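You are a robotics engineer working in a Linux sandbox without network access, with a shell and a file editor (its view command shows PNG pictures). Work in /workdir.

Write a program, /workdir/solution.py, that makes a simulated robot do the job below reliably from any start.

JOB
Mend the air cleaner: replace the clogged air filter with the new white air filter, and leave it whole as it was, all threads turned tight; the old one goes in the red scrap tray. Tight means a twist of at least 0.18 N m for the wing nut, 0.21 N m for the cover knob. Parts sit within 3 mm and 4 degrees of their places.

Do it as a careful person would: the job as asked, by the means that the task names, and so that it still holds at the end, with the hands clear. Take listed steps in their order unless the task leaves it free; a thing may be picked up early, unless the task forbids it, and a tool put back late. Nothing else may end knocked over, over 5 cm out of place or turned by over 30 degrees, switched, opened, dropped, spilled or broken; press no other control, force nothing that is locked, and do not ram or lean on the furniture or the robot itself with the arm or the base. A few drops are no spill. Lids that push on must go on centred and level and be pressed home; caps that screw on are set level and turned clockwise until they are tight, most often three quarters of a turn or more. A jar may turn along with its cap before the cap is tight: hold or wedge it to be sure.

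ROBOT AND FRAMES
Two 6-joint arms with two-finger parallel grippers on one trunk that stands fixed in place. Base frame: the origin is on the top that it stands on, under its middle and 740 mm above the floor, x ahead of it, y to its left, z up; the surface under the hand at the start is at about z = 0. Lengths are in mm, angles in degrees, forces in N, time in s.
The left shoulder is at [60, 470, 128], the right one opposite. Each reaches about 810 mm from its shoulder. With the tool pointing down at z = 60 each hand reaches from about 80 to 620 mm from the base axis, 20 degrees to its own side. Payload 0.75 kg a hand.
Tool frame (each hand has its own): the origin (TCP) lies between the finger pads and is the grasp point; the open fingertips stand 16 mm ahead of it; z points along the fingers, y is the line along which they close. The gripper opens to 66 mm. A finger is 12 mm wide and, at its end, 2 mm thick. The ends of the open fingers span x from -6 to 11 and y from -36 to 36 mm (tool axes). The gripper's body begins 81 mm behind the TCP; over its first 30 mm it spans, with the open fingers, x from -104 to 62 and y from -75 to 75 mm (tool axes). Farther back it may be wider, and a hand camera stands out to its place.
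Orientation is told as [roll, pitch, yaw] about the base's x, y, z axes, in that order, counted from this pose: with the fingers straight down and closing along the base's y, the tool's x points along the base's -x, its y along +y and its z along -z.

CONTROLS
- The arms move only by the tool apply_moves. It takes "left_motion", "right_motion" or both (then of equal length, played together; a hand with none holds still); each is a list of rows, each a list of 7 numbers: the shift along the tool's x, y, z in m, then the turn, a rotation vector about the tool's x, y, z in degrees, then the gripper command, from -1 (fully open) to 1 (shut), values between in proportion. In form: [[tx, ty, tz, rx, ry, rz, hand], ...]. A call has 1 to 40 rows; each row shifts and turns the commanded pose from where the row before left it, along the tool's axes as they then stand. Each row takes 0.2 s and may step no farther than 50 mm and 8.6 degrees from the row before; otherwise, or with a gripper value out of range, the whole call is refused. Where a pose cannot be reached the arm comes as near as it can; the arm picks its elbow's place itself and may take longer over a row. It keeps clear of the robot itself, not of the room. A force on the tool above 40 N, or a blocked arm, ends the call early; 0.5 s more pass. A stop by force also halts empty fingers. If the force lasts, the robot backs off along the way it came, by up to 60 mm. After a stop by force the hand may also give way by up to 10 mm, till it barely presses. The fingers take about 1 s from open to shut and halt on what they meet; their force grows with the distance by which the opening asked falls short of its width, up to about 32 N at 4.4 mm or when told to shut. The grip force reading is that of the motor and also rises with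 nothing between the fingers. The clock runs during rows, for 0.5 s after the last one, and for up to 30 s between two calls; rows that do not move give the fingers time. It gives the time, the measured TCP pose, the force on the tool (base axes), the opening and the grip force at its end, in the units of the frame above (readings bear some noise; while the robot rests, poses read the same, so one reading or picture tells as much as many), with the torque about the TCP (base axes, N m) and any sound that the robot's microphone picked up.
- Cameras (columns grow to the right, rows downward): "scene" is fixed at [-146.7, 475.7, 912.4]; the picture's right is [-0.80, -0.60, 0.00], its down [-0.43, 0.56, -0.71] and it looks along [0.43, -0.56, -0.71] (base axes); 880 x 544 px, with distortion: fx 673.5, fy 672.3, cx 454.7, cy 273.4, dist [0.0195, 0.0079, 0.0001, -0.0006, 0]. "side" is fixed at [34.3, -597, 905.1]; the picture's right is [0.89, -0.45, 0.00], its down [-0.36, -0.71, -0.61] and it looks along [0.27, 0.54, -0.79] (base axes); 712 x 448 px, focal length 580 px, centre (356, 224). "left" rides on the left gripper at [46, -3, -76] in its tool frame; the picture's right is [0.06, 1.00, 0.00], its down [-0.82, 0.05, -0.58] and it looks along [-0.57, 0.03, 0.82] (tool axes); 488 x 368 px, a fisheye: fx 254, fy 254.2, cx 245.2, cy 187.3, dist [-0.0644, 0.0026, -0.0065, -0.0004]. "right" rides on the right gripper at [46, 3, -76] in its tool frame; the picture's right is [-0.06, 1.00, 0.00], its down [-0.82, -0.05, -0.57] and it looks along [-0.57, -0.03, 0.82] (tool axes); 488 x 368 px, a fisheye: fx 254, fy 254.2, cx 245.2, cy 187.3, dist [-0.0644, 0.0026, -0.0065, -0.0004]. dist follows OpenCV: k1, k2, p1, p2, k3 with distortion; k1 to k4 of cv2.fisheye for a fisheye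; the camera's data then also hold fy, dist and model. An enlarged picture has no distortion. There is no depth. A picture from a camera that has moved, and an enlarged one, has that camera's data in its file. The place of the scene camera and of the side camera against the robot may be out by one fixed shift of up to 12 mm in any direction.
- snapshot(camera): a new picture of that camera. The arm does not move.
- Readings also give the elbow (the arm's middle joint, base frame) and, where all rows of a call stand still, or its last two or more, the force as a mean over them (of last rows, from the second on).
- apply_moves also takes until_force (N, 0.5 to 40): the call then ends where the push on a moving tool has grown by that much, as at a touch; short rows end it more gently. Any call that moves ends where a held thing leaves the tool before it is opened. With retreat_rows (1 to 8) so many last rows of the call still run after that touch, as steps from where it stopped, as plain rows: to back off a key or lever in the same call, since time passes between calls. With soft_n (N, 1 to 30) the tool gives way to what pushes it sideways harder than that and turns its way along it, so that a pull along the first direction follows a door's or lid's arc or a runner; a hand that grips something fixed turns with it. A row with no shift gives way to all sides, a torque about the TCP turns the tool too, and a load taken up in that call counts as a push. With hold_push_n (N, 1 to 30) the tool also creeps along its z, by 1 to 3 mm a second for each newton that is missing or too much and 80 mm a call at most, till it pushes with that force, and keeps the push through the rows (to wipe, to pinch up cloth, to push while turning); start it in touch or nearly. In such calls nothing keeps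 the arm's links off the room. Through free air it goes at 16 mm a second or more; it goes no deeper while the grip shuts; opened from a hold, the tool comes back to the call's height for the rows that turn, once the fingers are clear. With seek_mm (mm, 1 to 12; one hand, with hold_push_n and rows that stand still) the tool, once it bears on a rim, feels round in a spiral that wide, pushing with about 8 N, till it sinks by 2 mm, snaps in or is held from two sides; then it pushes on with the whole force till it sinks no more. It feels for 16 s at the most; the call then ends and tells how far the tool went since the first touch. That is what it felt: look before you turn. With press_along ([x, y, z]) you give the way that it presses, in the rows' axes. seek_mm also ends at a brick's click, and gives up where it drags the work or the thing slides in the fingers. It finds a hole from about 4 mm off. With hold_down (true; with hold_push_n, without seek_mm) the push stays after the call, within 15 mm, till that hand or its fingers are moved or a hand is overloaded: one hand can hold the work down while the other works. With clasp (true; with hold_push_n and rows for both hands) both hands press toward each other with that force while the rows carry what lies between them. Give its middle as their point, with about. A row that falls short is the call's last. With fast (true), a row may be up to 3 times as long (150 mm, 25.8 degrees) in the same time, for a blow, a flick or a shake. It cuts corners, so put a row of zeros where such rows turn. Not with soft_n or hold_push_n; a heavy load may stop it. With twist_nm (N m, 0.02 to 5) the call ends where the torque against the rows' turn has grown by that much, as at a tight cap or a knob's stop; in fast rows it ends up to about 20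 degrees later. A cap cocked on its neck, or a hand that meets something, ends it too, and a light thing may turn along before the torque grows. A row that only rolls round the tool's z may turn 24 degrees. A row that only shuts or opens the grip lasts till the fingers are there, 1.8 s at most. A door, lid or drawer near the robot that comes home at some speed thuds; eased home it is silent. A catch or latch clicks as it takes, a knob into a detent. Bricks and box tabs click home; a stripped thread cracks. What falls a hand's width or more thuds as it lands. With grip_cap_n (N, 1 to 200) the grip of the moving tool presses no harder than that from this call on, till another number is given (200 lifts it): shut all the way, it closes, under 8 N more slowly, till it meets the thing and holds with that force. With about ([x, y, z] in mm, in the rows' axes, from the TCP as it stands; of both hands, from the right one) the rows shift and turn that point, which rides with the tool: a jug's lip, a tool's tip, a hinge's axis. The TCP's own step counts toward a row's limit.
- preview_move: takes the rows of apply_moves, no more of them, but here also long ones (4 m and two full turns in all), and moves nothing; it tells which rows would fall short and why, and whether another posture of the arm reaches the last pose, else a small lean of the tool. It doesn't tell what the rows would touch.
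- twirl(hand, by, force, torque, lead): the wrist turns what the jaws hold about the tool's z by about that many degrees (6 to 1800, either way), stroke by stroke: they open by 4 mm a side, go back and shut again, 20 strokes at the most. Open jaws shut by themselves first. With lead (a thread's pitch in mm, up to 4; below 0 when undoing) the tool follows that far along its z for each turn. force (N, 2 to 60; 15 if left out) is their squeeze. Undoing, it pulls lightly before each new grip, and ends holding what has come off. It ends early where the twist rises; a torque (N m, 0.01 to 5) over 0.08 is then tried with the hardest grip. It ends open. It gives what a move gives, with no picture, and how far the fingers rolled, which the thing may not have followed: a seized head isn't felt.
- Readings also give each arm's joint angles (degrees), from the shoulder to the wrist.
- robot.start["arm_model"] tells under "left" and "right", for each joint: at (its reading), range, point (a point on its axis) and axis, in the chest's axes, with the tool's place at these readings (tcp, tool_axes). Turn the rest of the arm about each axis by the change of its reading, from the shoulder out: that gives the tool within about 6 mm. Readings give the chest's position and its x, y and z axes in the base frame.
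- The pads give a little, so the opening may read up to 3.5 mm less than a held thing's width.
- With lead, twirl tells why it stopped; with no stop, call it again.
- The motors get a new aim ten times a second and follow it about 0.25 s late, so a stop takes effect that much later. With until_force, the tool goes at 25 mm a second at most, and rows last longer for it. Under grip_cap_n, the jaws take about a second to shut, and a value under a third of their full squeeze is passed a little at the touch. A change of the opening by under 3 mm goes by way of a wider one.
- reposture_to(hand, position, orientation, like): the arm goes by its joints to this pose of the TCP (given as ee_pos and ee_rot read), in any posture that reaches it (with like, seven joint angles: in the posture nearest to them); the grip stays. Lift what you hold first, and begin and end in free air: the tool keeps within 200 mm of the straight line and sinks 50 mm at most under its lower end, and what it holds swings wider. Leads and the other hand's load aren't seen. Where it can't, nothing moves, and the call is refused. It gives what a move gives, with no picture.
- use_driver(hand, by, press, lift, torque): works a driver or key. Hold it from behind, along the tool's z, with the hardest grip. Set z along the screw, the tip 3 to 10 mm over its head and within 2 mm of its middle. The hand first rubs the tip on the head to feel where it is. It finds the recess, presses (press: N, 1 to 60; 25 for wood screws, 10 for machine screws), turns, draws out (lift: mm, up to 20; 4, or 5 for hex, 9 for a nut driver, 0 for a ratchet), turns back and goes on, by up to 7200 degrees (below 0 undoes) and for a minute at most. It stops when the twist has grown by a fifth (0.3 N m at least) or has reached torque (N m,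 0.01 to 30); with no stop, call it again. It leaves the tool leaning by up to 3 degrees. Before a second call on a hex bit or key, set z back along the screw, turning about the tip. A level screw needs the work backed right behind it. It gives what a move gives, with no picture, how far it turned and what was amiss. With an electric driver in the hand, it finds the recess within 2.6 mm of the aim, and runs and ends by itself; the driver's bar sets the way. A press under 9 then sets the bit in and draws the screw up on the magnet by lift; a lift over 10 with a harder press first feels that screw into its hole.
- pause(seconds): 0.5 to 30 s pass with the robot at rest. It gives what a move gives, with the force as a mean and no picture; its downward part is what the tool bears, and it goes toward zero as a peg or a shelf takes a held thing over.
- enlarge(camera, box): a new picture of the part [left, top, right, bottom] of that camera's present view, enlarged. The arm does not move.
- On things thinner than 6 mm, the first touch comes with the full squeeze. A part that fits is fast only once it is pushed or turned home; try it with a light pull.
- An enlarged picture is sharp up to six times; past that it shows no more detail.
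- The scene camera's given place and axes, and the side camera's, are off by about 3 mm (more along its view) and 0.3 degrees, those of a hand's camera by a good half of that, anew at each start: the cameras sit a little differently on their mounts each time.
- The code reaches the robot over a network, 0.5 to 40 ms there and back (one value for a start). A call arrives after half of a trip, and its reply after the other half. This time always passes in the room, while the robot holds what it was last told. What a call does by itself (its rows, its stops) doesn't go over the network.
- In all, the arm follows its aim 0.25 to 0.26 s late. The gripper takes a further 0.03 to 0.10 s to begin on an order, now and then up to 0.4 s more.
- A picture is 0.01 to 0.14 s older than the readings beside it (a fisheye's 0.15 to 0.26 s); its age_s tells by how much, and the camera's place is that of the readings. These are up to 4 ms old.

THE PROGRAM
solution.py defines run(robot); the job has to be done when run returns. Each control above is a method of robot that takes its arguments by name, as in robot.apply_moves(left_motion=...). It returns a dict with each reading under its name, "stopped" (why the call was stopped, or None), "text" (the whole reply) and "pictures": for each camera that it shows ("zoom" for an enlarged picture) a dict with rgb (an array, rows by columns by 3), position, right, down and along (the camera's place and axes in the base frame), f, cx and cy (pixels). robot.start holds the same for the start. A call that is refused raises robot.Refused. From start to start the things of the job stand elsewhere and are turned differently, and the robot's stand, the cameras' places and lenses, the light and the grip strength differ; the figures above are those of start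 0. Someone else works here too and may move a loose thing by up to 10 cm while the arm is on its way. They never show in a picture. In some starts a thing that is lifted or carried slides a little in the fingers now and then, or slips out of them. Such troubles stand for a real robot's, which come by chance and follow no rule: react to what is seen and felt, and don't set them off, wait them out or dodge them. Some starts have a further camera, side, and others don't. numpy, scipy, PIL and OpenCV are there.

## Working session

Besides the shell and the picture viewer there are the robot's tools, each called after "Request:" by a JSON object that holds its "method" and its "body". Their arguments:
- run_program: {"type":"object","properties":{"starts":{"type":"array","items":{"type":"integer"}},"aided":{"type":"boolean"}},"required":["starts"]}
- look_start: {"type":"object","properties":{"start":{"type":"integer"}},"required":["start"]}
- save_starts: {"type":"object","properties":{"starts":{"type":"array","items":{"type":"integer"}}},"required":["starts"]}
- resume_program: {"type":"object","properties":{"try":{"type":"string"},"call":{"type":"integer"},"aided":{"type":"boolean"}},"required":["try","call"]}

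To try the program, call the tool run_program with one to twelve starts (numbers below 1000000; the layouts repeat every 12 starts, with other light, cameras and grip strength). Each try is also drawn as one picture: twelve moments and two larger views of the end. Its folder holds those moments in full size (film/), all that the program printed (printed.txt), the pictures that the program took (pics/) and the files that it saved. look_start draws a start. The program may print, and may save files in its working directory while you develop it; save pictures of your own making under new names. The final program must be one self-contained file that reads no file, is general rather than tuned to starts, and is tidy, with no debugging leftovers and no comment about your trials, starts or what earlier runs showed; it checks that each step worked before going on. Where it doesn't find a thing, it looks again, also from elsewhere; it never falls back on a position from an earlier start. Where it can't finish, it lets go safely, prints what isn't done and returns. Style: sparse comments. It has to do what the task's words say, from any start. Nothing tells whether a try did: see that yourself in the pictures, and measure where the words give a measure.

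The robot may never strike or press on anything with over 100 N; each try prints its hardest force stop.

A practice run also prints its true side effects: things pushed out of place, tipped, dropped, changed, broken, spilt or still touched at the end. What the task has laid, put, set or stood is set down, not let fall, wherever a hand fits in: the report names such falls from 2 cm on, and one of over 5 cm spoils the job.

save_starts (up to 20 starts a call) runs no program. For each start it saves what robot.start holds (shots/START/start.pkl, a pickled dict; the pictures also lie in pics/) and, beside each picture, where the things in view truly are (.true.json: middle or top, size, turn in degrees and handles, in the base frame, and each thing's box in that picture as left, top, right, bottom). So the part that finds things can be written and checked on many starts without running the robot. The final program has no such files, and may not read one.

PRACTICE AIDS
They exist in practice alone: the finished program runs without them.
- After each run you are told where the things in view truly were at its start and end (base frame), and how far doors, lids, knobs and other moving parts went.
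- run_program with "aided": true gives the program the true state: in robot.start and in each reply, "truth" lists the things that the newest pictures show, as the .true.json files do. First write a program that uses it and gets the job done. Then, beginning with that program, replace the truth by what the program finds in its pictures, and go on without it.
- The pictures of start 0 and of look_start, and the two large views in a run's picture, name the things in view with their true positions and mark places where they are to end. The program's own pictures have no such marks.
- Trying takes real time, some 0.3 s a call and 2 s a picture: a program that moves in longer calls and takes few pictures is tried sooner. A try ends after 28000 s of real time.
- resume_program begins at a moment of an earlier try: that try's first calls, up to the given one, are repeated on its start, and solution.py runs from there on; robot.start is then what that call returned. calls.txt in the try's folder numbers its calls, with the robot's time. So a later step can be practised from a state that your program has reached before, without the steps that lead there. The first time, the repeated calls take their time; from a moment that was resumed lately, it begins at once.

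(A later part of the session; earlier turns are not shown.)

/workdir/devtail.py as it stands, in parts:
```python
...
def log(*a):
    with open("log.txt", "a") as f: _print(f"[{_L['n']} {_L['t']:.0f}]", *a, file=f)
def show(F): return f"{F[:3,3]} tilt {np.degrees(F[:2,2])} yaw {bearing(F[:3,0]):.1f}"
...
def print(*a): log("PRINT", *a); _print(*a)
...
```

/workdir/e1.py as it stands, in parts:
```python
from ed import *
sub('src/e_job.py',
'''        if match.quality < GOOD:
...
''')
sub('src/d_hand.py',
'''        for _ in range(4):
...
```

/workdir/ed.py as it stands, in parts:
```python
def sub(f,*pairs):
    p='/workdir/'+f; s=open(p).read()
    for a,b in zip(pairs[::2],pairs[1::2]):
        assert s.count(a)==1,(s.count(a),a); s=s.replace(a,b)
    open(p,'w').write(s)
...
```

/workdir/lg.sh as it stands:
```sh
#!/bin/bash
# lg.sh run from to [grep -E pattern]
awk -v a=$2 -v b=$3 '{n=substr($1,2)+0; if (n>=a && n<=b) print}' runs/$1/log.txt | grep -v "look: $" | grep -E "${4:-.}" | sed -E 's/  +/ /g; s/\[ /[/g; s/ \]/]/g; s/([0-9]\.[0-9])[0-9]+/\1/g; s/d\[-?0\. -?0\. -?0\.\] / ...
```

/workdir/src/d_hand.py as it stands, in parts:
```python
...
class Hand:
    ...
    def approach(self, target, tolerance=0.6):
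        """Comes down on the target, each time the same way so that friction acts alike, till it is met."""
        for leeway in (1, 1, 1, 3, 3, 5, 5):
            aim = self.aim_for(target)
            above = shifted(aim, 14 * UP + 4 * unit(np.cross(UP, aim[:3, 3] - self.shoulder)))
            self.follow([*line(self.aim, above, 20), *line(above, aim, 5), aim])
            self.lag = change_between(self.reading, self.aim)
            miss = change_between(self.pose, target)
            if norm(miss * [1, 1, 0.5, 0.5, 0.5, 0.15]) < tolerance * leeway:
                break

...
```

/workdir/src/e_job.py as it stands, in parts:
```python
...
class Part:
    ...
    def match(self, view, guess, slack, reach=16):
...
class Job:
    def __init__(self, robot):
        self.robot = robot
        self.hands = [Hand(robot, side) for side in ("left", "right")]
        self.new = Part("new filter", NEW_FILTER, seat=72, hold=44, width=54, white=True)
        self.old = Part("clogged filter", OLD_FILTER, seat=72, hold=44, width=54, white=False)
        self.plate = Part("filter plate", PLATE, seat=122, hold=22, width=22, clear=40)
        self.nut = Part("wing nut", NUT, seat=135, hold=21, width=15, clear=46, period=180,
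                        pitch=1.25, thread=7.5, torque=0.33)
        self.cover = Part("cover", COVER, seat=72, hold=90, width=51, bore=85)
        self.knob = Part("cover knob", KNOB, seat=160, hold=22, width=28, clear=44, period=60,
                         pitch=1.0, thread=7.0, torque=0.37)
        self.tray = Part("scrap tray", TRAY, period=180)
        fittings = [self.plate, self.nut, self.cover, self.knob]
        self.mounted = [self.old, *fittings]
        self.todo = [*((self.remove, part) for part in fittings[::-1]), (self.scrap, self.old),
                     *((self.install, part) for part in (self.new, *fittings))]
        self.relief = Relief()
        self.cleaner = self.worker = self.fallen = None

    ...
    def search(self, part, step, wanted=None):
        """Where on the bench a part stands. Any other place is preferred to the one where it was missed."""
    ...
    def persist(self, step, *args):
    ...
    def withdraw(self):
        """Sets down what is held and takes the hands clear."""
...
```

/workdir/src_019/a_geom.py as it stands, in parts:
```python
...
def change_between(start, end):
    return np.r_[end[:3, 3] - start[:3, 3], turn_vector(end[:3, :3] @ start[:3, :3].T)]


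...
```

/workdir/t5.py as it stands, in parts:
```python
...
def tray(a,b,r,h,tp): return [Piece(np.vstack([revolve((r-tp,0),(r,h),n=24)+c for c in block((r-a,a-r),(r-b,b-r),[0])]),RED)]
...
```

```bash
cd /workdir; for r in 120 127 129 130; do echo == $r; grep "PRINT Trying\|NOTE.*\(thud\|crack\|sound\|heard\)" runs/020_start$r/log.txt | cut -c1-150; done; for r in 120 127 129; do n=$(grep -m1 "plate slipped" runs/020_start$r/log.txt | sed -E 's/^\[([0-9]+).*/\1/'); echo "=== $r"; W=170 ./lg.sh 020_start$r $((n-4)) $((n+12)); done
```

```text
== 120
[458 635] PRINT Trying again: the filter plate slipped
== 127
[289 417] PRINT Trying again: the left hand was stopped
[468 659] PRINT Trying again: the filter plate slipped
== 129
[300 402] NOTE heard: thud
[300 402] PRINT Trying again: the filter plate slipped
== 130
[614 853] PRINT Trying again: the fingers missed the wing nut
=== 120
[454 630] r 5 d[-0.1 -0.6 -0.8] p[384.8,-437.5,35.3] q6 76.5 F[1.6,0.4,2.2] T4 w39.9 
[454 630] approach: miss [0.7 1.3 -1.3 0.2 0.1 -0.3] lag [4.2 -0.5 -4.9 0.3 0.4 -0.0]
[455 631] r 4 d[-0.3 -0.0 14.3] {'until_force': np.float64(8.0)} p[385.7,-437.4,21.2] q6 76.5 F[1.0,0.4,3.5] T5 w39.9 
[455 631] feel: False z 22.4
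[456 632] r 1 p[385.8,-436.7,19.9] q6 76.0 F[2.7,0.2,5.0] T6 w21.0 
[457 633] r 3 d[0.4 0.0 -20.] p[379.9,-437.5,30.1] q6 76.0 F[0.5,0.4,-6.1] T2 w21.0 
[457 633] > put_on filter plate
[458 635] r 9 d[7.2 -6.7 -209.7] p[380.6,-437.8,160.6] q6 76.5 F[1.0,-1.5,1.9] T-1 w0.0 STOP8 the held thing left the tool
[458 635] PRINT Trying again: the filter plate slipped
[460 638] r 1 p[381.2,-437.9,158.3] q6 76.5 F[0.1,0.4,2.6] T2 w39.9 
[461 639] r 3 d[0.8 -0.5 -24.9] p[379.7,-438.0,174.1] q6 76.5 F[0.5,-0.5,-4.4] T2 w39.9 
[461 639] > locate right filter plate
[461 639] > sight right filter plate
[462 640] r 3 d[-3.5 4.6 75.6] r1 p[384.7,-437.8,110.0] q6 76.7 F[0.2,0.3,2.4] T1 w39.9 
[463 643] r 12 d[-1.4 0.0 52.9] {'until_force': np.float64(11.0)} p[384.9,-438.2,56.5] q6 76.4 F[1.2,-0.6,3.4] T4 w39.9 
[463 643] feel: False z 57.7
[465 644] spot: filter plate [390.7 -440.3 0.1] tilt [-0.3 0.4] yaw -162.6 q92 
[465 644] > install filter plate
[465 644] > fetch right filter plate
[465 644] > pick_up right filter plate
[465 644] > sight right filter plate
[466 645] r 1 d[-0.3 4.2 -0.1] r-1 p[385.0,-437.3,53.1] q6 75.8 F[-4.8,-0.3,0.7] T2 w65.9 
[468 646] spot: filter plate [390.6 -440.1 -0.0] tilt [-0.3 0.5] yaw -165.5 q93 
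[469 648] r 5 d[-0.6 0.1 28.1] r3 p[389.5,-436.0,29.2] q6 78.3 F[0.3,0.1,2.9] T5 w39.9 
[470 650] r 5 d[1.3 -5.3 -4.4] p[383.7,-435.4,33.3] q6 79.4 F[0.8,0.6,2.5] T-4 w39.9 
=== 127
[464 653] l 5 d[-1.0 -0.2 1.8] p[155.4,272.7,32.4] q6 22.0 F[1.3,-0.4,2.6] T4 w39.9 
[464 653] approach: miss [-0.4 -0.2 0.8 -0.1 -0.1 -0.0] lag [-6.1 7.0 0.9 2.1 0.8 -0.2]
[465 654] l 4 d[-0.5 -0.4 12.1] {'until_force': np.float64(8.0)} p[156.6,270.2,20.3] q6 22.1 F[0.2,-1.4,3.8] T2 w39.9 
[465 654] feel: False z 23.7
[466 656] l 1 p[156.5,270.5,20.0] q6 22.1 F[0.3,-0.4,5.0] T-2 w20.8 
[467 657] l 3 d[0.9 0.7 -19.9] p[153.6,277.0,34.1] q6 22.1 F[-0.8,-0.1,-5.1] T-2 w20.8 
[467 657] > put_on filter plate
[468 659] l 9 d[15.5 10.2 -207.5] p[151.4,281.7,219.6] q6 21.3 F[0.7,-0.5,2.7] T1 w0.0 STOP9 the held thing left the tool
[468 659] PRINT Trying again: the filter plate slipped
[470 662] l 1 p[151.3,281.8,218.2] q6 21.3 F[1.0,-0.9,2.6] T-1 w39.9 
[471 663] l 3 d[0.9 0.9 -24.9] p[150.9,282.5,239.6] q6 21.3 F[-1.9,3.1,-4.4] T1 w39.9 
[471 663] > locate left filter plate
[471 663] > sight left filter plate
[472 664] l 4 d[7.4 -3.1 131.4] p[144.6,292.6,109.7] q6 22.3 F[0.6,-0.2,2.8] T1 w39.9 
[473 667] l 12 d[-2.2 -1.8 52.9] {'until_force': np.float64(11.0)} p[143.5,290.7,60.0] q6 22.4 F[0.3,-1.1,4.0] T1 w39.9 
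[474 668] l 2 d[-0.1 -0.1 3.3] {'until_force': np.float64(11.0)} p[143.4,289.8,57.1] q6 22.7 F[0.7,-0.4,3.2] T2 w39.9 
[474 668] feel: False z 60.5
[476 669] spot: filter plate [154.3 273.8 1.7] tilt [-0.0 0.0] yaw -86.8 q84 
[476 669] > install filter plate
[476 669] > fetch left filter plate
[476 669] > pick_up left filter plate
[476 669] > sight left filter plate
[477 670] l 1 d[-1.6 2.3 -5.0] r-2 p[143.9,293.1,57.1] q6 23.8 F[-1.2,2.3,-2.8] T-1 w66.0 
[479 672] spot: filter plate [154.3 274.0 1.7] tilt [-0.2 0.1] yaw -86.0 q87 
[480 672] l 1 r-16 p[144.9,293.1,57.8] q6 39.4 F[1.0,-1.8,-1.8] T2 w39.9 
=== 129
[296 396] r 2 d[-0.0 0.0 -0.9] {'until_force': np.float64(13.0)} p[107.3,-174.6,153.0] q6 -9.8 F[0.5,3.4,-5.0] T1 w21.0 
[296 396] feel: False z 153.7 foot 132.5
[297 398] r 6 d[-1.3 0.4 -58.0] p[107.6,-174.4,210.1] q6 -9.8 F[-0.4,1.0,-4.2] T1 w21.0 
[297 398] free_place: [280. -140. 0.]
[297 398] > set_down right 
[298 399] r 2 d[0.1 -0.1 -30.6] p[107.5,-175.1,245.3] q6 -9.8 F[-0.2,-3.5,-4.1] T-1 w21.0 
[299 400] r 6 r-127 p[106.8,-175.5,246.7] q6 -136.9 F[-1.5,-3.7,-2.6] T-1 w21.0 
[300 402] r 7 d[159.7 48.3 -1.3] r24 p[270.5,-142.5,247.8] q6 -137.6 F[-4.0,-5.7,-3.8] T0 w9.9 
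[300 402] NOTE heard: thud
[300 402] PRINT Trying again: the filter plate slipped
[302 405] r 1 p[270.6,-142.1,248.2] q6 -137.6 F[-0.7,1.1,1.1] T-1 w39.9 
[303 406] r 3 d[0.0 -0.6 -24.9] p[270.8,-141.7,273.1] q6 -137.6 F[-4.2,-5.7,-4.6] T-2 w39.9 
[303 406] > locate right filter plate
[303 406] > sight right filter plate
[304 408] r 5 d[-2.5 4.4 160.9] r-1 p[270.3,-141.7,117.3] q6 -138.5 F[-0.7,1.3,2.3] T3 w39.9 
[305 411] r 12 d[-0.0 1.4 52.9] {'until_force': np.float64(11.0)} p[270.9,-141.3,63.6] q6 -138.6 F[0.8,1.4,3.0] T6 w39.9 
[305 411] feel: False z 64.3
[307 412] spot: filter plate [287.3 -144.1 0.0] tilt [-0.4 0.5] yaw -0.2 q96 (best of 4) 
[307 412] > remove filter plate
[307 412] > scrap clogged filter
[307 412] > take_off clogged filter
[308 414] r 6 d[0.2 -5.8 -182.9] p[271.9,-140.1,233.7] q6 -138.3 F[0.5,0.1,-3.6] T4 w66.0 
[309 416] r 6 r129 p[271.0,-139.6,237.6] q6 -8.9 F[1.5,3.1,-1.5] T-3 w66.0 
[310 417] r 5 d[73.9 148.4 0.9] r-24 p[107.3,-173.8,240.7] q6 -8.5 F[1.1,6.0,2.4] T4 w66.0 
[311 418] r 2 d[1.3 -0.3 48.4] p[106.8,-175.3,194.7] q6 -8.5 F[1.6,3.2,2.2] T-2 w66.0 
```

View /workdir/runs/020_start127/film.png

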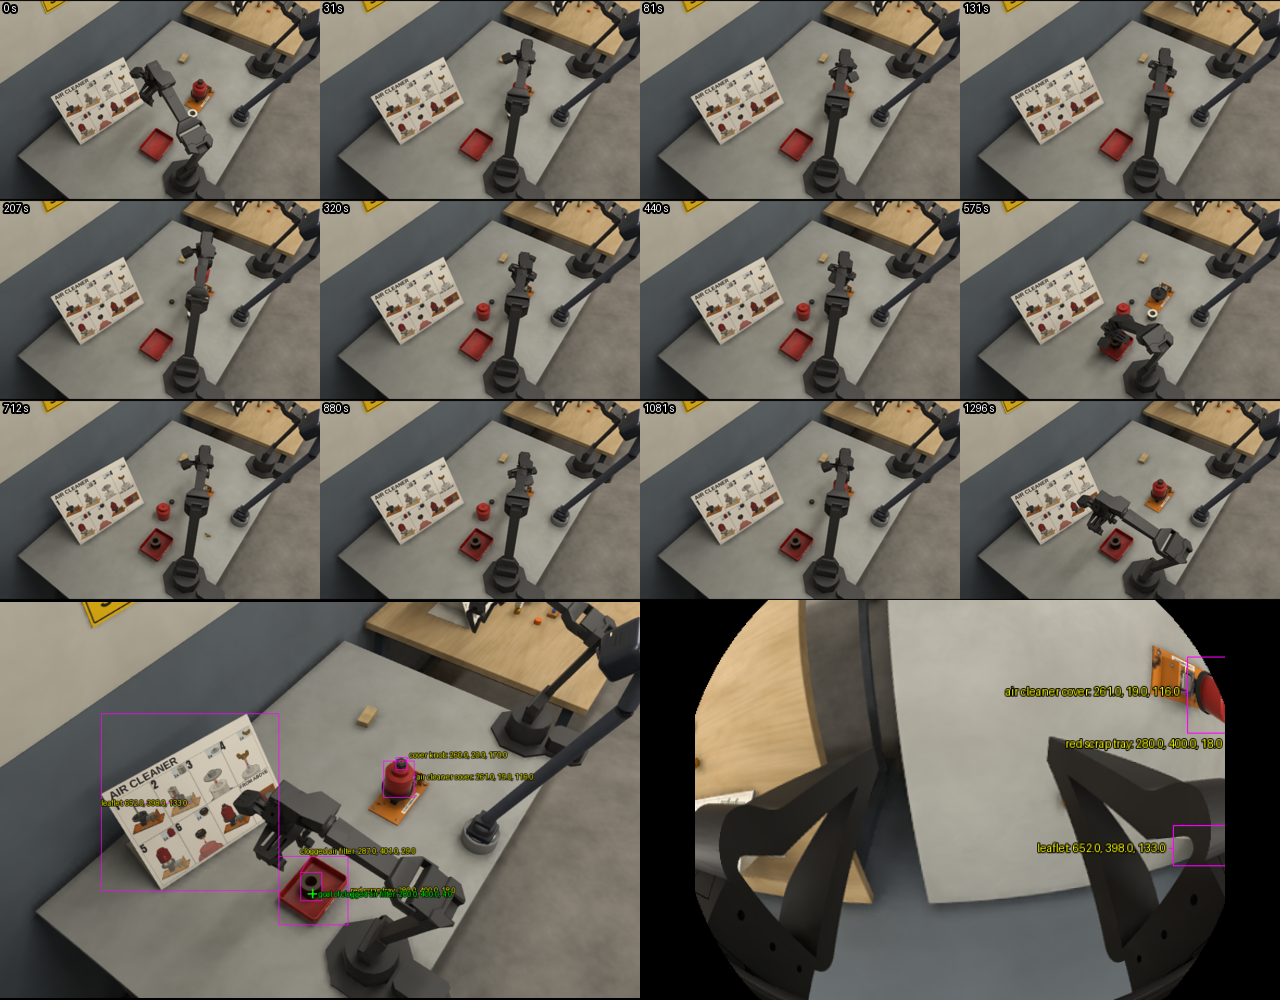

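```bash
cd /workdir && cat > t33.py <<'EOF'
import glob,re,sys,numpy as np,collections
H={'cover knob':22,'cover':90,'wing nut':21,'filter plate':22,'clogged filter':44,'new filter':44}
for f in sorted(glob.glob(sys.argv[1]+'/log.txt')):
    part=None; out=collections.OrderedDict()
    for l in open(f):
        m=re.search(r'> (remove|install|scrap) (.*)',l)
        if m: part=(m[1][0],m[2].strip())
        m=re.search(r'^\[(\d+).*look: in hand \[([^\]]*)\] tilt \[([^\]]*)\]',l)
        if m:
            p=np.array(m[2].split(),float); t=np.array(m[3].split(),float)
            out.setdefault(part,[]).append((p[2]-H[part[1]],np.hypot(*t)))
    print(f[5:17],' | '.join(f"{k[0]}-{k[1].split()[-1][:3] if k[1]!='clogged filter' else 'old'} {v[0][0]:.1f}..{max(x[0] for x in v):.1f} t{max(x[1] for x in v):.0f}" for k,v in out.items()))
EOF
python3 t33.py 'runs/019*'; python3 t33.py 'runs/020*'
```

```text
019_start108 r-kno 0.0..0.0 t2 | r-cov -0.2..-0.2 t0 | r-nut -1.8..-1.8 t1 | r-pla -1.3..-1.3 t0 | s-old 0.5..0.5 t1 | i-fil -0.5..-0.4 t0 | i-pla -0.4..-0.4 t1 | i-nut -1.3..-1.1 t4 | i-cov -1.4..-1.4 t0 | i-kno -0.2..-0.2 t1
019_start109 r-kno -2.5..-2.5 t2 | r-cov -0.5..-0.5 t0 | r-nut 0.4..0.4 t1 | r-pla -0.3..-0.3 t0 | s-old -0.4..-0.1 t2 | i-fil -2.5..-2.2 t2 | i-pla 1.9..1.9 t2 | i-nut 0.3..0.5 t1 | i-cov -1.3..-1.3 t1 | i-kno -1.7..-1.7 t2
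019_start110 r-kno -0.9..-0.9 t1 | r-cov -0.5..-0.5 t0 | r-nut -1.9..-1.9 t1 | r-pla -0.5..-0.5 t0 | s-old -1.0..-1.0 t2 | i-fil -2.0..-2.0 t2 | i-pla -0.4..-0.4 t4 | i-nut 0.5..0.5 t3 | i-cov -1.8..-1.8 t3 | i-kno -0.9..-0.8 t3
019_start111 r-kno 0.8..0.8 t1 | r-cov 1.6..1.6 t2 | r-nut -1.8..-1.8 t3 | r-pla 0.4..0.4 t0 | s-old 2.2..2.2 t3 | i-fil -0.0..-0.0 t1 | i-pla -1.2..-1.2 t1 | i-nut -2.8..-2.8 t2 | i-cov -0.5..-0.5 t4 | i-kno 0.7..0.7 t3
019_start112 r-kno -0.6..-0.6 t2 | r-cov -0.5..-0.5 t0 | r-nut -0.4..-0.4 t1 | r-pla -0.2..-0.2 t0 | s-old -0.6..-0.6 t3 | i-fil -1.6..-1.3 t1 | i-pla 0.0..0.0 t1 | i-nut -0.2..-0.2 t2 | i-cov -0.2..-0.2 t9 | i-kno -1.1..-1.1 t2
019_start113 r-kno -0.8..-0.8 t1 | r-cov -0.6..-0.6 t0 | r-nut -1.3..-1.3 t1 | r-pla -1.0..-1.0 t0 | s-old -0.9..-0.0 t3 | i-fil -0.7..-0.7 t1 | i-pla -1.1..-1.0 t1 | i-nut -1.7..-1.7 t2 | i-cov -1.3..-1.2 t1 | i-kno -0.5..-0.5 t1
019_start114 r-kno 1.3..1.3 t1 | r-cov 1.1..1.1 t1 | r-nut -4.7..-4.7 t1 | r-pla -0.1..-0.1 t0 | s-old -1.2..2.8 t1 | i-fil -1.5..-1.5 t1 | i-pla -0.1..-0.1 t1 | i-nut -1.2..-1.0 t1 | i-cov 0.1..4.5 t4 | i-kno 0.1..0.1 t1
019_start115 r-kno 1.0..1.0 t1 | r-cov -0.1..-0.1 t0 | r-nut -0.5..-0.5 t2 | r-pla 0.9..0.9 t0 | s-old -0.1..-0.1 t1 | i-fil -1.1..-1.1 t1 | i-pla -0.3..-0.3 t1 | i-nut -1.3..-1.3 t1 | i-cov -0.4..-0.4 t1 | i-kno -0.2..-0.2 t1
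019_start116 r-kno -1.2..-1.2 t1 | r-cov -0.8..-0.8 t0 | r-nut -0.6..-0.6 t1 | r-pla 0.2..0.2 t1 | s-old -1.6..-1.6 t5 | i-fil -2.0..-2.0 t1 | i-pla 1.8..1.9 t2 | i-nut -1.9..-1.9 t1 | i-cov -1.0..-1.0 t2 | i-kno -0.8..-0.8 t1
019_start117 r-kno -1.1..-1.1 t1 | r-cov -1.3..-1.3 t1 | r-nut -1.0..-1.0 t2 | r-pla 0.3..0.3 t0 | s-old -1.1..-1.1 t3 | i-fil -1.5..-1.5 t0 | i-pla -0.2..-0.2 t0 | i-nut -0.6..-0.6 t3 | i-cov -1.8..-1.8 t1 | i-kno -1.4..-1.4 t2
019_start118 r-kno 1.0..1.0 t1 | r-cov -1.5..-1.5 t0 | r-nut 0.8..0.8 t1 | r-pla 1.1..1.1 t0 | s-old -2.0..-2.0 t2 | i-fil -0.1..-0.1 t3 | i-pla -1.2..-1.2 t0 | i-nut 0.6..0.8 t2 | i-cov 0.7..0.7 t1 | i-kno -0.2..-0.2 t1
019_start119 r-kno -0.1..-0.1 t1 | r-cov -0.5..-0.5 t0 | r-nut 1.0..1.0 t0 | r-pla -0.4..-0.4 t0 | s-old -0.9..6.8 t8 | i-fil -3.5..-0.7 t1 | i-pla -1.4..-1.4 t1 | i-nut -0.4..-0.4 t1 | i-cov -0.3..-0.3 t0 | i-kno -0.0..0.0 t2
020_start120 r-kno -1.9..-1.9 t1 | r-cov -1.1..-1.1 t0 | r-nut 0.4..0.4 t0 | r-pla -0.2..-0.2 t0 | s-old -1.2..-1.2 t2 | i-fil -0.9..-0.9 t0 | i-pla -0.1..-0.1 t1 | i-nut -1.1..-0.9 t2 | i-cov -0.7..-0.7 t1 | i-kno -0.9..-0.9 t1
020_start121 r-kno -0.4..-0.4 t2 | r-cov -1.3..-1.3 t0 | r-nut 0.1..0.1 t1 | r-pla 0.0..0.0 t0 | s-old -0.5..-0.5 t2 | i-fil -0.6..-0.6 t3 | i-pla -0.7..-0.7 t1 | i-nut -0.9..-0.9 t1 | i-cov -1.5..-1.5 t1 | i-kno -0.5..-0.5 t1
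020_start122 r-kno -1.7..-1.7 t1 | r-cov 0.0..0.0 t0 | r-nut -1.7..-1.7 t1 | r-pla 0.1..0.1 t1 | s-old -0.5..-0.5 t2 | i-fil 0.4..0.4 t2 | i-pla -0.3..-0.3 t3 | i-nut -0.6..-0.4 t2 | i-cov -1.9..-1.9 t3 | i-kno -0.4..-0.3 t3
020_start123 r-kno -0.4..-0.4 t1 | r-cov -1.0..-1.0 t0 | r-nut 0.5..0.5 t2 | r-pla -0.5..-0.5 t0 | s-old -1.5..-1.5 t1 | i-fil -1.4..-1.4 t0 | i-pla -0.6..-0.6 t1 | i-nut -2.8..-2.3 t1 | i-cov -0.8..-0.8 t2 | i-kno -0.6..-0.6 t2
020_start124 r-kno -0.8..-0.8 t2 | r-cov -1.2..-1.2 t0 | r-nut -0.6..-0.6 t2 | r-pla -0.8..-0.8 t0 | s-old 0.3..0.3 t3 | i-fil -1.0..-1.0 t1 | i-pla -0.6..-0.6 t2 | i-nut -2.5..-2.3 t2 | i-cov -1.7..-1.7 t2 | i-kno -1.2..-1.2 t3
020_start125 r-kno 0.1..0.1 t1 | r-cov -2.3..-2.3 t0 | r-nut -1.8..-1.8 t1 | r-pla -0.9..-0.9 t2 | s-old -0.1..0.3 t3 | i-fil -0.6..-0.6 t0 | i-pla -2.8..-2.8 t1 | i-nut -0.1..-0.0 t1 | i-cov -0.6..-0.5 t1 | i-kno -0.5..-0.5 t1
020_start126 r-kno -0.4..-0.4 t2 | r-cov -1.5..-1.5 t0 | r-nut 2.2..2.2 t1 | r-pla -0.4..-0.4 t1 | s-old -1.6..-1.6 t1 | i-fil -1.8..-1.8 t1 | i-pla -0.2..-0.2 t1 | i-nut -0.6..-0.3 t0 | i-cov 0.2..0.2 t2 | i-kno 0.2..0.3 t1
020_start127 r-kno 1.4..1.4 t1 | r-cov -0.5..-0.5 t1 | r-nut -0.0..-0.0 t0 | r-pla -0.4..-0.4 t1 | s-old 0.7..0.7 t1 | i-fil -1.8..-1.8 t0 | i-pla -0.6..-0.4 t0 | i-nut -1.7..-1.4 t1 | i-cov -0.1..1.1 t1 | i-kno -1.4..-1.4 t1
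020_start128 r-kno -0.2..-0.2 t1 | r-cov -0.8..-0.8 t0 | r-nut -1.0..-1.0 t1 | r-pla -1.6..-1.6 t0 | s-old -1.2..-0.9 t4 | i-fil -1.8..-1.8 t1 | i-pla -1.1..-1.1 t1 | i-nut -0.5..-0.5 t1 | i-cov -1.0..-0.9 t2 | i-kno -1.0..-1.0 t1
020_start129 r-kno -0.9..-0.9 t1 | r-cov -0.9..-0.9 t0 | r-nut 0.9..0.9 t1 | s-old -0.7..-0.7 t2 | i-fil -0.5..-0.5 t1 | i-pla -0.8..-0.8 t1 | i-nut -0.6..-0.6 t3 | i-cov -0.7..-0.7 t1 | i-kno -1.3..0.5 t2
020_start130 r-kno 0.2..0.2 t2 | r-cov -2.2..-2.2 t0 | r-nut -1.9..-1.9 t3 | r-pla 1.2..1.2 t0 | s-old 0.3..0.3 t2 | i-fil -2.8..-2.8 t1 | i-pla -2.7..-2.7 t0 | i-nut -1.8..-1.8 t1 | i-cov -2.1..-2.1 t0 | i-kno -2.1..-2.1 t1
020_start131 r-kno 0.3..0.3 t1 | r-cov -0.9..-0.9 t0 | r-nut -0.7..-0.7 t1 | r-pla -0.3..-0.3 t0 | s-old -0.4..9.6 t1 | i-fil -0.6..-0.6 t3 | i-pla -1.4..-1.3 t1 | i-nut -0.8..-0.7 t2 | i-cov -0.5..-0.5 t1 | i-kno 0.2..0.2 t2
```

```bash
cd /workdir && W=170 ./lg.sh 020_start127 268 300; echo; W=170 ./lg.sh 020_start130 596 616
```

```text
[268 387] l 1 p[261.2,18.6,158.0] q6 -22.5 F[0.4,-0.1,1.7] T2 w14.2 
[269 389] l 8 d[0. -0. -0.6] r-181 p[261.3,22.2,158.6] q6 158.1 F[-5.8,13.4,0.3] T-1 w14.2 
[270 391] l 1 p[261.1,22.3,158.2] q6 157.9 F[-1.8,5.2,-2.2] T-1 w46.2 
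[272 392] observe: err [2.9 -12.1 3.1 -0.9 0.7 0.1] q91
[272 392] inspect: wing nut [-0.3 -0.2 142.3] tilt [0.2 -0.2] yaw -87.6 q86 
[273 394] l 8 r180 p[260.0,18.7,158.4] q6 -21.4 F[-2.6,8.0,-3.4] T1 w46.2 
[274 396] l 5 d[-0.1 -0.7 1.2] p[260.6,17.1,160.8] q6 -22.2 F[1.6,-2.5,3.5] T-2 w46.2 
[275 397] l 5 d[0.7 0.5 0.6] r-1 p[259.4,18.1,157.9] q6 -21.6 F[1.2,-4.2,3.1] T-1 w46.2 
[276 398] l 5 d[-0.1 1.6 -2.2] p[262.9,17.2,162.3] q6 -21.9 F[0.6,-2.1,4.2] T0 w46.2 
[277 400] l 5 d[0.7 -1.7 2.1] p[260.0,17.1,158.4] q6 -21.6 F[2.3,-3.4,2.5] T-1 w46.2 
[277 400] approach: miss [1.1 0.8 1.7 -0.2 -0.0 -0.0] lag [-1.4 1.5 1.0 -0.6 0.4 -0.0]
[278 401] l 1 p[261.6,18.0,156.3] q6 -21.5 F[0.5,-0.7,0.6] T-2 w14.5 
[279 404] l 8 d[-0. 0. -0.6] r-180 p[261.2,22.9,156.0] q6 157.6 F[-1.1,4.3,5.8] T-5 w14.5 
[280 405] l 1 p[261.5,22.8,156.0] q6 157.8 F[0.6,-2.1,1.1] T0 w45.5 
[282 406] observe: err [3.1 -12.2 3.1 -1.0 0.6 0.1] q92
[282 406] inspect: wing nut [-0.4 -0. 142.1] tilt [0.3 -0.4] yaw 93.2 q92 
[283 408] l 8 r179 p[259.8,18.7,156.0] q6 -20.7 F[1.7,-4.4,2.7] T1 w45.5 
[284 410] l 5 d[0.9 1.0 -0.8] p[261.3,19.8,154.2] q6 -21.2 F[2.6,-7.1,2.1] T-1 w45.5 
[285 411] l 5 d[-1.6 -0.4 -5.7] p[260.4,16.6,164.1] q6 -20.9 F[2.3,-5.6,4.1] T-5 w45.5 
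[286 413] l 5 d[1.2 0.6 4.1] p[261.7,19.7,153.9] q6 -21.1 F[3.6,-9.5,2.9] T-3 w45.5 
[287 415] l 6 d[-1.5 -0.8 -6.0] p[260.9,17.8,164.5] q6 -21.0 F[3.1,-7.0,2.6] T1 w45.5 
[287 415] approach: miss [0.0 0.1 -4.5 0.1 0.0 0.0] lag [-1.7 -0.4 3.9 -0.8 0.4 0.3]
[288 416] l 1 p[261.6,17.8,164.7] q6 -20.7 F[1.3,-1.1,4.3] T1 w12.9 
[289 417] l 8 d[0. 0. -0.6] r-179 p[262.6,18.0,165.3] q6 2.7 F[2.6,-5.3,6.7] T-54 w13.9 STOP4 the arm was blocked
[289 417] PRINT Trying again: the left hand was stopped
[290 418] l 4 d[-0.0 -0.3 12.6] {'until_force': np.float64(5.0)} p[262.4,18.0,165.4] q6 0.7 F[-2.5,6.7,-5.8] T-35 w13.2 STOP3 the force on the tool changed by as much as 
[290 418] feel: True z 168.6 foot 142.8
[291 420] l 1 p[261.7,18.6,165.7] q6 0.6 F[-2.5,4.3,-1.9] T3 w45.9 
[291 420] > remove wing nut
[291 420] > take_off wing nut
[292 421] l 3 d[1.2 -0.5 -81.8] r2 p[257.9,20.8,247.4] q6 0.8 F[-4.7,10.6,-6.4] T7 w66.0 
[293 423] l 5 r-109 p[258.3,19.7,248.4] q6 109.5 F[-2.1,3.4,-2.1] T2 w66.0 
[294 424] l 1 d[-0.3 1.5 -0.0] p[257.8,20.7,248.3] q6 109.9 F[-1.9,3.5,-3.4] T2 w66.0 
[295 424] l 2 d[0.2 0.0 45.3] p[258.4,19.6,194.1] q6 110.0 F[5.7,-13.0,3.5] T2 w66.0 
[297 426] observe: err [3.5 -12.4 3.6 -1. 0.4 0.1] q88
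[297 426] inspect: wing nut [0.1 -0.3 143.1] tilt [-0.3 -0.0] yaw 91.8 q96 
[297 426] > undo left wing nut 0.5
[298 427] l 6 r132 p[258.5,19.9,194.5] q6 -22.1 F[0.1,-0.8,-2.7] T-2 w45.9 
[299 429] l 5 d[-1.8 -0.4 18.0] p[259.2,18.5,178.3] q6 -22.3 F[3.3,-7.6,1.3] T0 w45.9 
[300 430] l 5 d[-0.5 1.2 -1.1] p[261.2,17.7,189.0] q6 -22.9 F[2.0,-2.7,3.8] T-3 w45.9 

[596 827] l 5 d[-0.4 -1.9 2.8] p[265.4,20.9,158.3] q6 23.9 F[0.1,-0.2,2.1] T-4 w45.5 
[597 829] l 5 d[0.9 -0.7 3.9] p[264.6,21.9,151.6] q6 23.9 F[1.6,-2.2,2.4] T2 w45.5 
[598 830] l 5 d[0.0 -0.8 -2.7] p[264.5,19.9,156.6] q6 23.4 F[0.7,-1.5,3.4] T0 w45.5 
[599 832] l 5 d[1.1 0.6 2.2] p[263.4,20.7,152.0] q6 24.0 F[1.5,-4.6,3.2] T2 w45.5 
[599 832] approach: miss [0.6 0.5 2.3 -0.3 -0.2 -0.1] lag [-5.0 1.4 -8.3 0.4 0.7 -0.0]
[600 833] l 1 p[264.5,21.5,151.8] q6 24.1 F[0.7,-0.1,2.9] T-1 w14.4 
[601 834] l 1 d[-0.0 -0.0 2.] p[264.5,21.5,151.8] q6 24.1 F[3.0,-4.0,8.1] T1 w14.4 
[602 838] l 19 d[-0. 0. 0.6] r182 {'twist_nm': 0.2} p[261.3,25.0,151.0] q6 -157.2 F[-4.2,11.3,5.0] T5 w14.4 
[603 839] l 1 p[262.2,21.9,149.8] q6 -157.5 F[0.0,1.7,1.0] T4 w46.6 
[604 840] l 1 d[-0.0 -0.0 -2.] p[262.2,21.8,149.8] q6 -157.5 F[-2.1,6.8,-2.7] T-1 w46.6 
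[606 841] observe: err [4.1 3.5 2.9 -2.1 -0.1 -6.0] q78
[606 841] inspect: wing nut [-0.0 1.4 135.9] tilt [0.3 -0.3] yaw 131.2 q86 
[607 843] l 8 r-181 p[261.7,22.2,151.1] q6 22.4 F[-3.7,8.6,-1.7] T3 w46.6 
[608 845] l 5 d[-0.7 -0.1 -2.7] p[262.6,19.7,156.7] q6 22.6 F[1.6,-2.0,2.8] T0 w46.6 
[609 846] l 5 d[-0.9 1.0 2.6] p[262.9,20.5,154.1] q6 22.7 F[-0.3,-0.2,2.5] T2 w46.6 
[610 848] l 5 d[-1.0 0.4 0.0] p[266.5,20.5,153.2] q6 22.8 F[0.9,-2.2,2.8] T0 w46.6 
[611 849] l 5 d[1.6 -1.9 -0.7] p[264.7,20.5,150.8] q6 22.8 F[2.7,-4.9,2.0] T-2 w46.6 
[611 849] approach: miss [-0.7 -0.4 3.2 -0.4 -0.1 -0.1] lag [-5.9 0.4 -7. -0.0 0.7 -0.0]
[612 850] l 1 p[264.1,20.7,147.5] q6 23.0 F[0.4,-1.9,-0.6] T3 w20.7 
[613 852] l 1 p[263.4,20.6,147.5] q6 23.0 F[1.7,-5.3,1.2] T1 w45.9 
[614 853] l 4 d[1.3 0.5 -29.9] p[262.4,19.9,177.6] q6 23.0 F[-3.0,7.7,-3.1] T2 w45.9 
[614 853] PRINT Trying again: the fingers missed the wing nut
[614 853] > install wing nut
[615 854] l 2 d[4.1 -0.8 -62.1] p[257.4,18.2,243.6] q6 23.4 F[-5.2,10.0,-6.5] T-1 w65.9 
[616 855] l 5 r-94 p[257.4,17.2,243.2] q6 116.8 F[1.1,-2.2,1.1] T6 w65.9 
```

```bash
cd /workdir && cat > t34.py <<'EOF'
import glob,re,numpy as np
seqs={'l':[],'r':[]}
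for f in sorted(glob.glob('runs/020_*/log.txt')+glob.glob('runs/019_*/log.txt')):
    cur=[]
    for l in open(f):
        m=re.match(r'\[(\d+) \d+\]\s+([lr]) (\d+) rows d\[([^\]]*)\] r(\S+) (\{.*\})? ?p\[([^\]]*)\]',l)
        if m:
            if int(m[3]) in (5,6) and not m[6] and abs(float(m[5]))<9: cur.append(np.array(eval(m[7]))); h=m[2]
            else: cur=[]
            continue
        m=re.search(r'approach: miss \[([^\]]*)\]',l)
        if m and cur:
            miss=np.array(m[1].split(),float)[:3]; goal=cur[-1]+miss
            seqs[h].append(np.array([goal-p for p in cur]))
        cur=[]
for h,S in seqs.items():
    print(h,len(S),np.bincount([len(s) for s in S]))
    for k in range(0,4):
        a=np.array([s[k] for s in S if len(s)>k+1]); b=np.array([s[k+1] for s in S if len(s)>k+1])
        if len(a): print('  try',k,len(a),'rms',np.sqrt((a**2).mean(0)).round(2),'->',np.sqrt((b**2).mean(0)).round(2),'slope',((a*b).sum(0)/(a*a).sum(0)).round(2))
EOF
python3 t34.py; for r in 020_start127 020_start120 020_start123 020_start129; do for p in "wing nut" "cover knob"; do echo -n "$r $p: "; awk -v p="$p" '$0~"> remove "p{f=1} /> set_down/{f=0} f&&$0~"inspect: "p{s=$0; sub(/.*inspect: [a-z ]*\[/,"",s); split(s,a,/[] ]+/); z=(a[1]==""?a[4]:a[3]); printf "%.1f@%.2f ", z, c/360} f&&/ rows .* r-[0-9][0-9][0-9] /{s=$0; sub(/.*\] r-/,"",s); c+=s+0}' runs/$r/log.txt; echo; done; done
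```

```text
l 562 [  0  62 100  65 299  17  18   1]
  try 0 500 rms [1.52 1.5  6.77] -> [0.81 0.69 2.85] slope [-0.1  -0.08  0.08]
  try 1 400 rms [0.85 0.73 3.16] -> [0.82 0.7  2.27] slope [-0.4  -0.36  0.1 ]
  try 2 335 rms [0.88 0.74 2.41] -> [0.85 0.75 2.11] slope [-0.42 -0.32  0.07]
  try 3 36 rms [1.15 1.16 2.54] -> [0.99 0.75 2.75] slope [-0.62 -0.43 -0.19]
r 954 [  0 231 236 132 332  16   6   1]
  try 0 723 rms [1.6  1.82 3.49] -> [0.72 0.66 1.52] slope [-0.13  0.01  0.06]
  try 1 487 rms [0.83 0.76 1.77] -> [0.71 0.56 1.39] slope [-0.33 -0.25  0.12]
  try 2 355 rms [0.8  0.63 1.53] -> [0.73 0.64 1.25] slope [-0.37 -0.21  0.03]
  try 3 23 rms [1.02 0.78 1.9 ] -> [0.61 0.63 1.46] slope [-0.24 -0.18  0.22]
020_start127 wing nut: 135.6@0.37 135.5@0.87 135.8@1.44 136.6@1.95 137.1@2.45 137.8@2.95 138.4@3.45 139.1@3.95 139.8@4.45 140.3@4.96 141.1@5.46 141.6@5.96 142.3@6.46 142.1@6.96 143.1@7.76 142.4@8.26 142.4@8.76 
020_start127 cover knob: 160.3@0.64 161.6@1.48 162.3@2.31 163.1@3.14 164.0@3.98 164.7@4.81 165.5@5.65 166.4@6.48 166.6@7.32 166.6@8.16 
020_start120 wing nut: 134.5@0.00 135.6@0.81 135.9@1.38 137.0@1.88 137.3@2.38 138.0@2.88 138.5@3.38 139.4@3.88 140.0@4.38 140.4@4.89 141.1@5.39 141.8@5.89 141.9@6.39 142.1@6.89 141.9@7.39 142.2@7.89 
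020_start120 cover knob: 160.3@0.47 161.2@1.27 162.0@2.11 162.8@2.94 163.6@3.78 164.5@4.61 165.3@5.45 166.1@6.28 166.3@7.11 166.3@7.95 
020_start123 wing nut: 136.0@0.50 135.0@0.96 135.8@1.54 136.6@2.04 137.2@2.54 137.7@3.04 138.2@3.54 138.9@4.04 139.7@4.54 140.2@5.04 140.9@5.54 141.6@6.04 142.1@6.54 142.3@7.04 142.3@7.54 
020_start123 cover knob: 160.5@0.64 161.1@1.44 161.9@2.27 162.7@3.11 163.4@3.94 164.4@4.78 165.2@5.61 166.0@6.45 166.2@7.29 166.2@8.12 
020_start129 wing nut: 135.0@0.00 135.2@0.42 136.1@0.99 136.4@1.49 137.1@1.99 137.7@2.49 138.4@2.99 139.0@3.49 139.9@4.00 140.3@4.50 140.9@5.00 141.5@5.50 142.2@6.00 142.3@6.51 142.3@7.01 142.3@7.51 142.3@8.01 
020_start129 cover knob: 160.3@0.36 161.0@1.11 161.8@1.94 162.6@2.77 163.5@3.61 164.4@4.45 165.2@5.28 166.1@6.11 166.3@6.95 166.3@7.78 
```

```bash
cd /workdir && for d in shots/* runs/*; do [ -f $d/pics/000_scene.png ] && [ ! -f $d/pics/000_side.png ] && echo "no side: $d"; done; for r in runs/020_* runs/019_*; do echo -n "$r: "; ls $r/pics | grep -E "side.png" | tr '\n' ' '; grep "search:" $r/log.txt | sed -E 's/.*search: ([a-z ]*)\[.*(q[0-9]+) view ([0-9]+).*/\1\2@\3/' | tr '\n' ';'; echo; done
```

```text
runs/020_start120: 000_side.png air cleaner q64@2;new filter q74@4;scrap tray q79@6;
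runs/020_start121: 000_side.png 007_side.png air cleaner q70@2;new filter q62@8;scrap tray q66@10;
runs/020_start122: 000_side.png air cleaner q68@2;new filter q72@4;scrap tray q56@6;
runs/020_start123: 000_side.png air cleaner q71@2;new filter q73@4;scrap tray q60@6;
runs/020_start124: 000_side.png air cleaner q61@2;new filter q82@4;scrap tray q92@6;
runs/020_start125: 000_side.png air cleaner q70@2;new filter q65@4;scrap tray q61@6;
runs/020_start126: 000_side.png air cleaner q67@2;new filter q56@4;scrap tray q87@6;
runs/020_start127: 000_side.png air cleaner q66@2;new filter q60@4;scrap tray q54@6;
runs/020_start128: 000_side.png air cleaner q64@2;new filter q58@4;scrap tray q63@6;
runs/020_start129: 000_side.png air cleaner q63@2;new filter q58@4;scrap tray q86@6;
runs/020_start130: 000_side.png air cleaner q70@2;new filter q61@4;scrap tray q87@6;
runs/020_start131: 000_side.png air cleaner q72@2;new filter q53@4;scrap tray q85@6;
runs/019_start108: 000_side.png 009_side.png air cleaner q66@2;new filter q58@4;scrap tray q75@10;
runs/019_start109: 000_side.png air cleaner q69@2;new filter q60@4;scrap tray q87@6;
runs/019_start110: 000_side.png air cleaner q62@2;new filter q69@4;scrap tray q60@6;
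runs/019_start111: 000_side.png air cleaner q73@2;new filter q64@4;scrap tray q57@6;
runs/019_start112: 000_side.png air cleaner q57@2;new filter q64@4;scrap tray q86@6;
runs/019_start113: 000_side.png air cleaner q61@2;new filter q69@4;scrap tray q56@6;
runs/019_start114: 000_side.png air cleaner q61@2;new filter q57@4;scrap tray q84@6;
runs/019_start115: 000_side.png air cleaner q68@2;new filter q71@4;scrap tray q84@6;
runs/019_start116: 000_side.png air cleaner q66@2;new filter q61@4;scrap tray q62@6;
runs/019_start117: 000_side.png air cleaner q70@2;new filter q76@4;scrap tray q87@6;
runs/019_start118: 000_side.png air cleaner q70@2;new filter q70@4;scrap tray q86@6;
runs/019_start119: 000_side.png air cleaner q48@2;new filter q46@4;scrap tray q80@6;
```

```bash
cd /workdir && python3 - <<'EOF'
from ed import *
sub('src/e_job.py','seat=122, hold=22, width=22','seat=122, hold=19.5, width=22')
sub('src/d_hand.py',
'''        for leeway in (1, 1, 1, 3, 3, 5, 5):''','''        for attempt, leeway in enumerate((1, 1, 1, 2, 3, 4, 5)):''',
'''            self.lag = change_between(self.reading, self.aim)
''','''            self.lag += (0.7 if attempt else 1) * (change_between(self.reading, self.aim) - self.lag)
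''')
EOF
cat > ex_noside.py <<'EOF'

def experiment(robot):
    robot.start = {**robot.start, "pictures": {k: v for k, v in robot.start["pictures"].items() if k != "side"}}
    job = Job(robot)
    job.persist(job.survey)
    print("cleaner", show(job.cleaner), "| new", job.new.frame[:2, 3], "| tray", show(job.tray.frame))
    job.withdraw()
EOF
python3 build.py ex_noside.py
```

```text
(no output)
```

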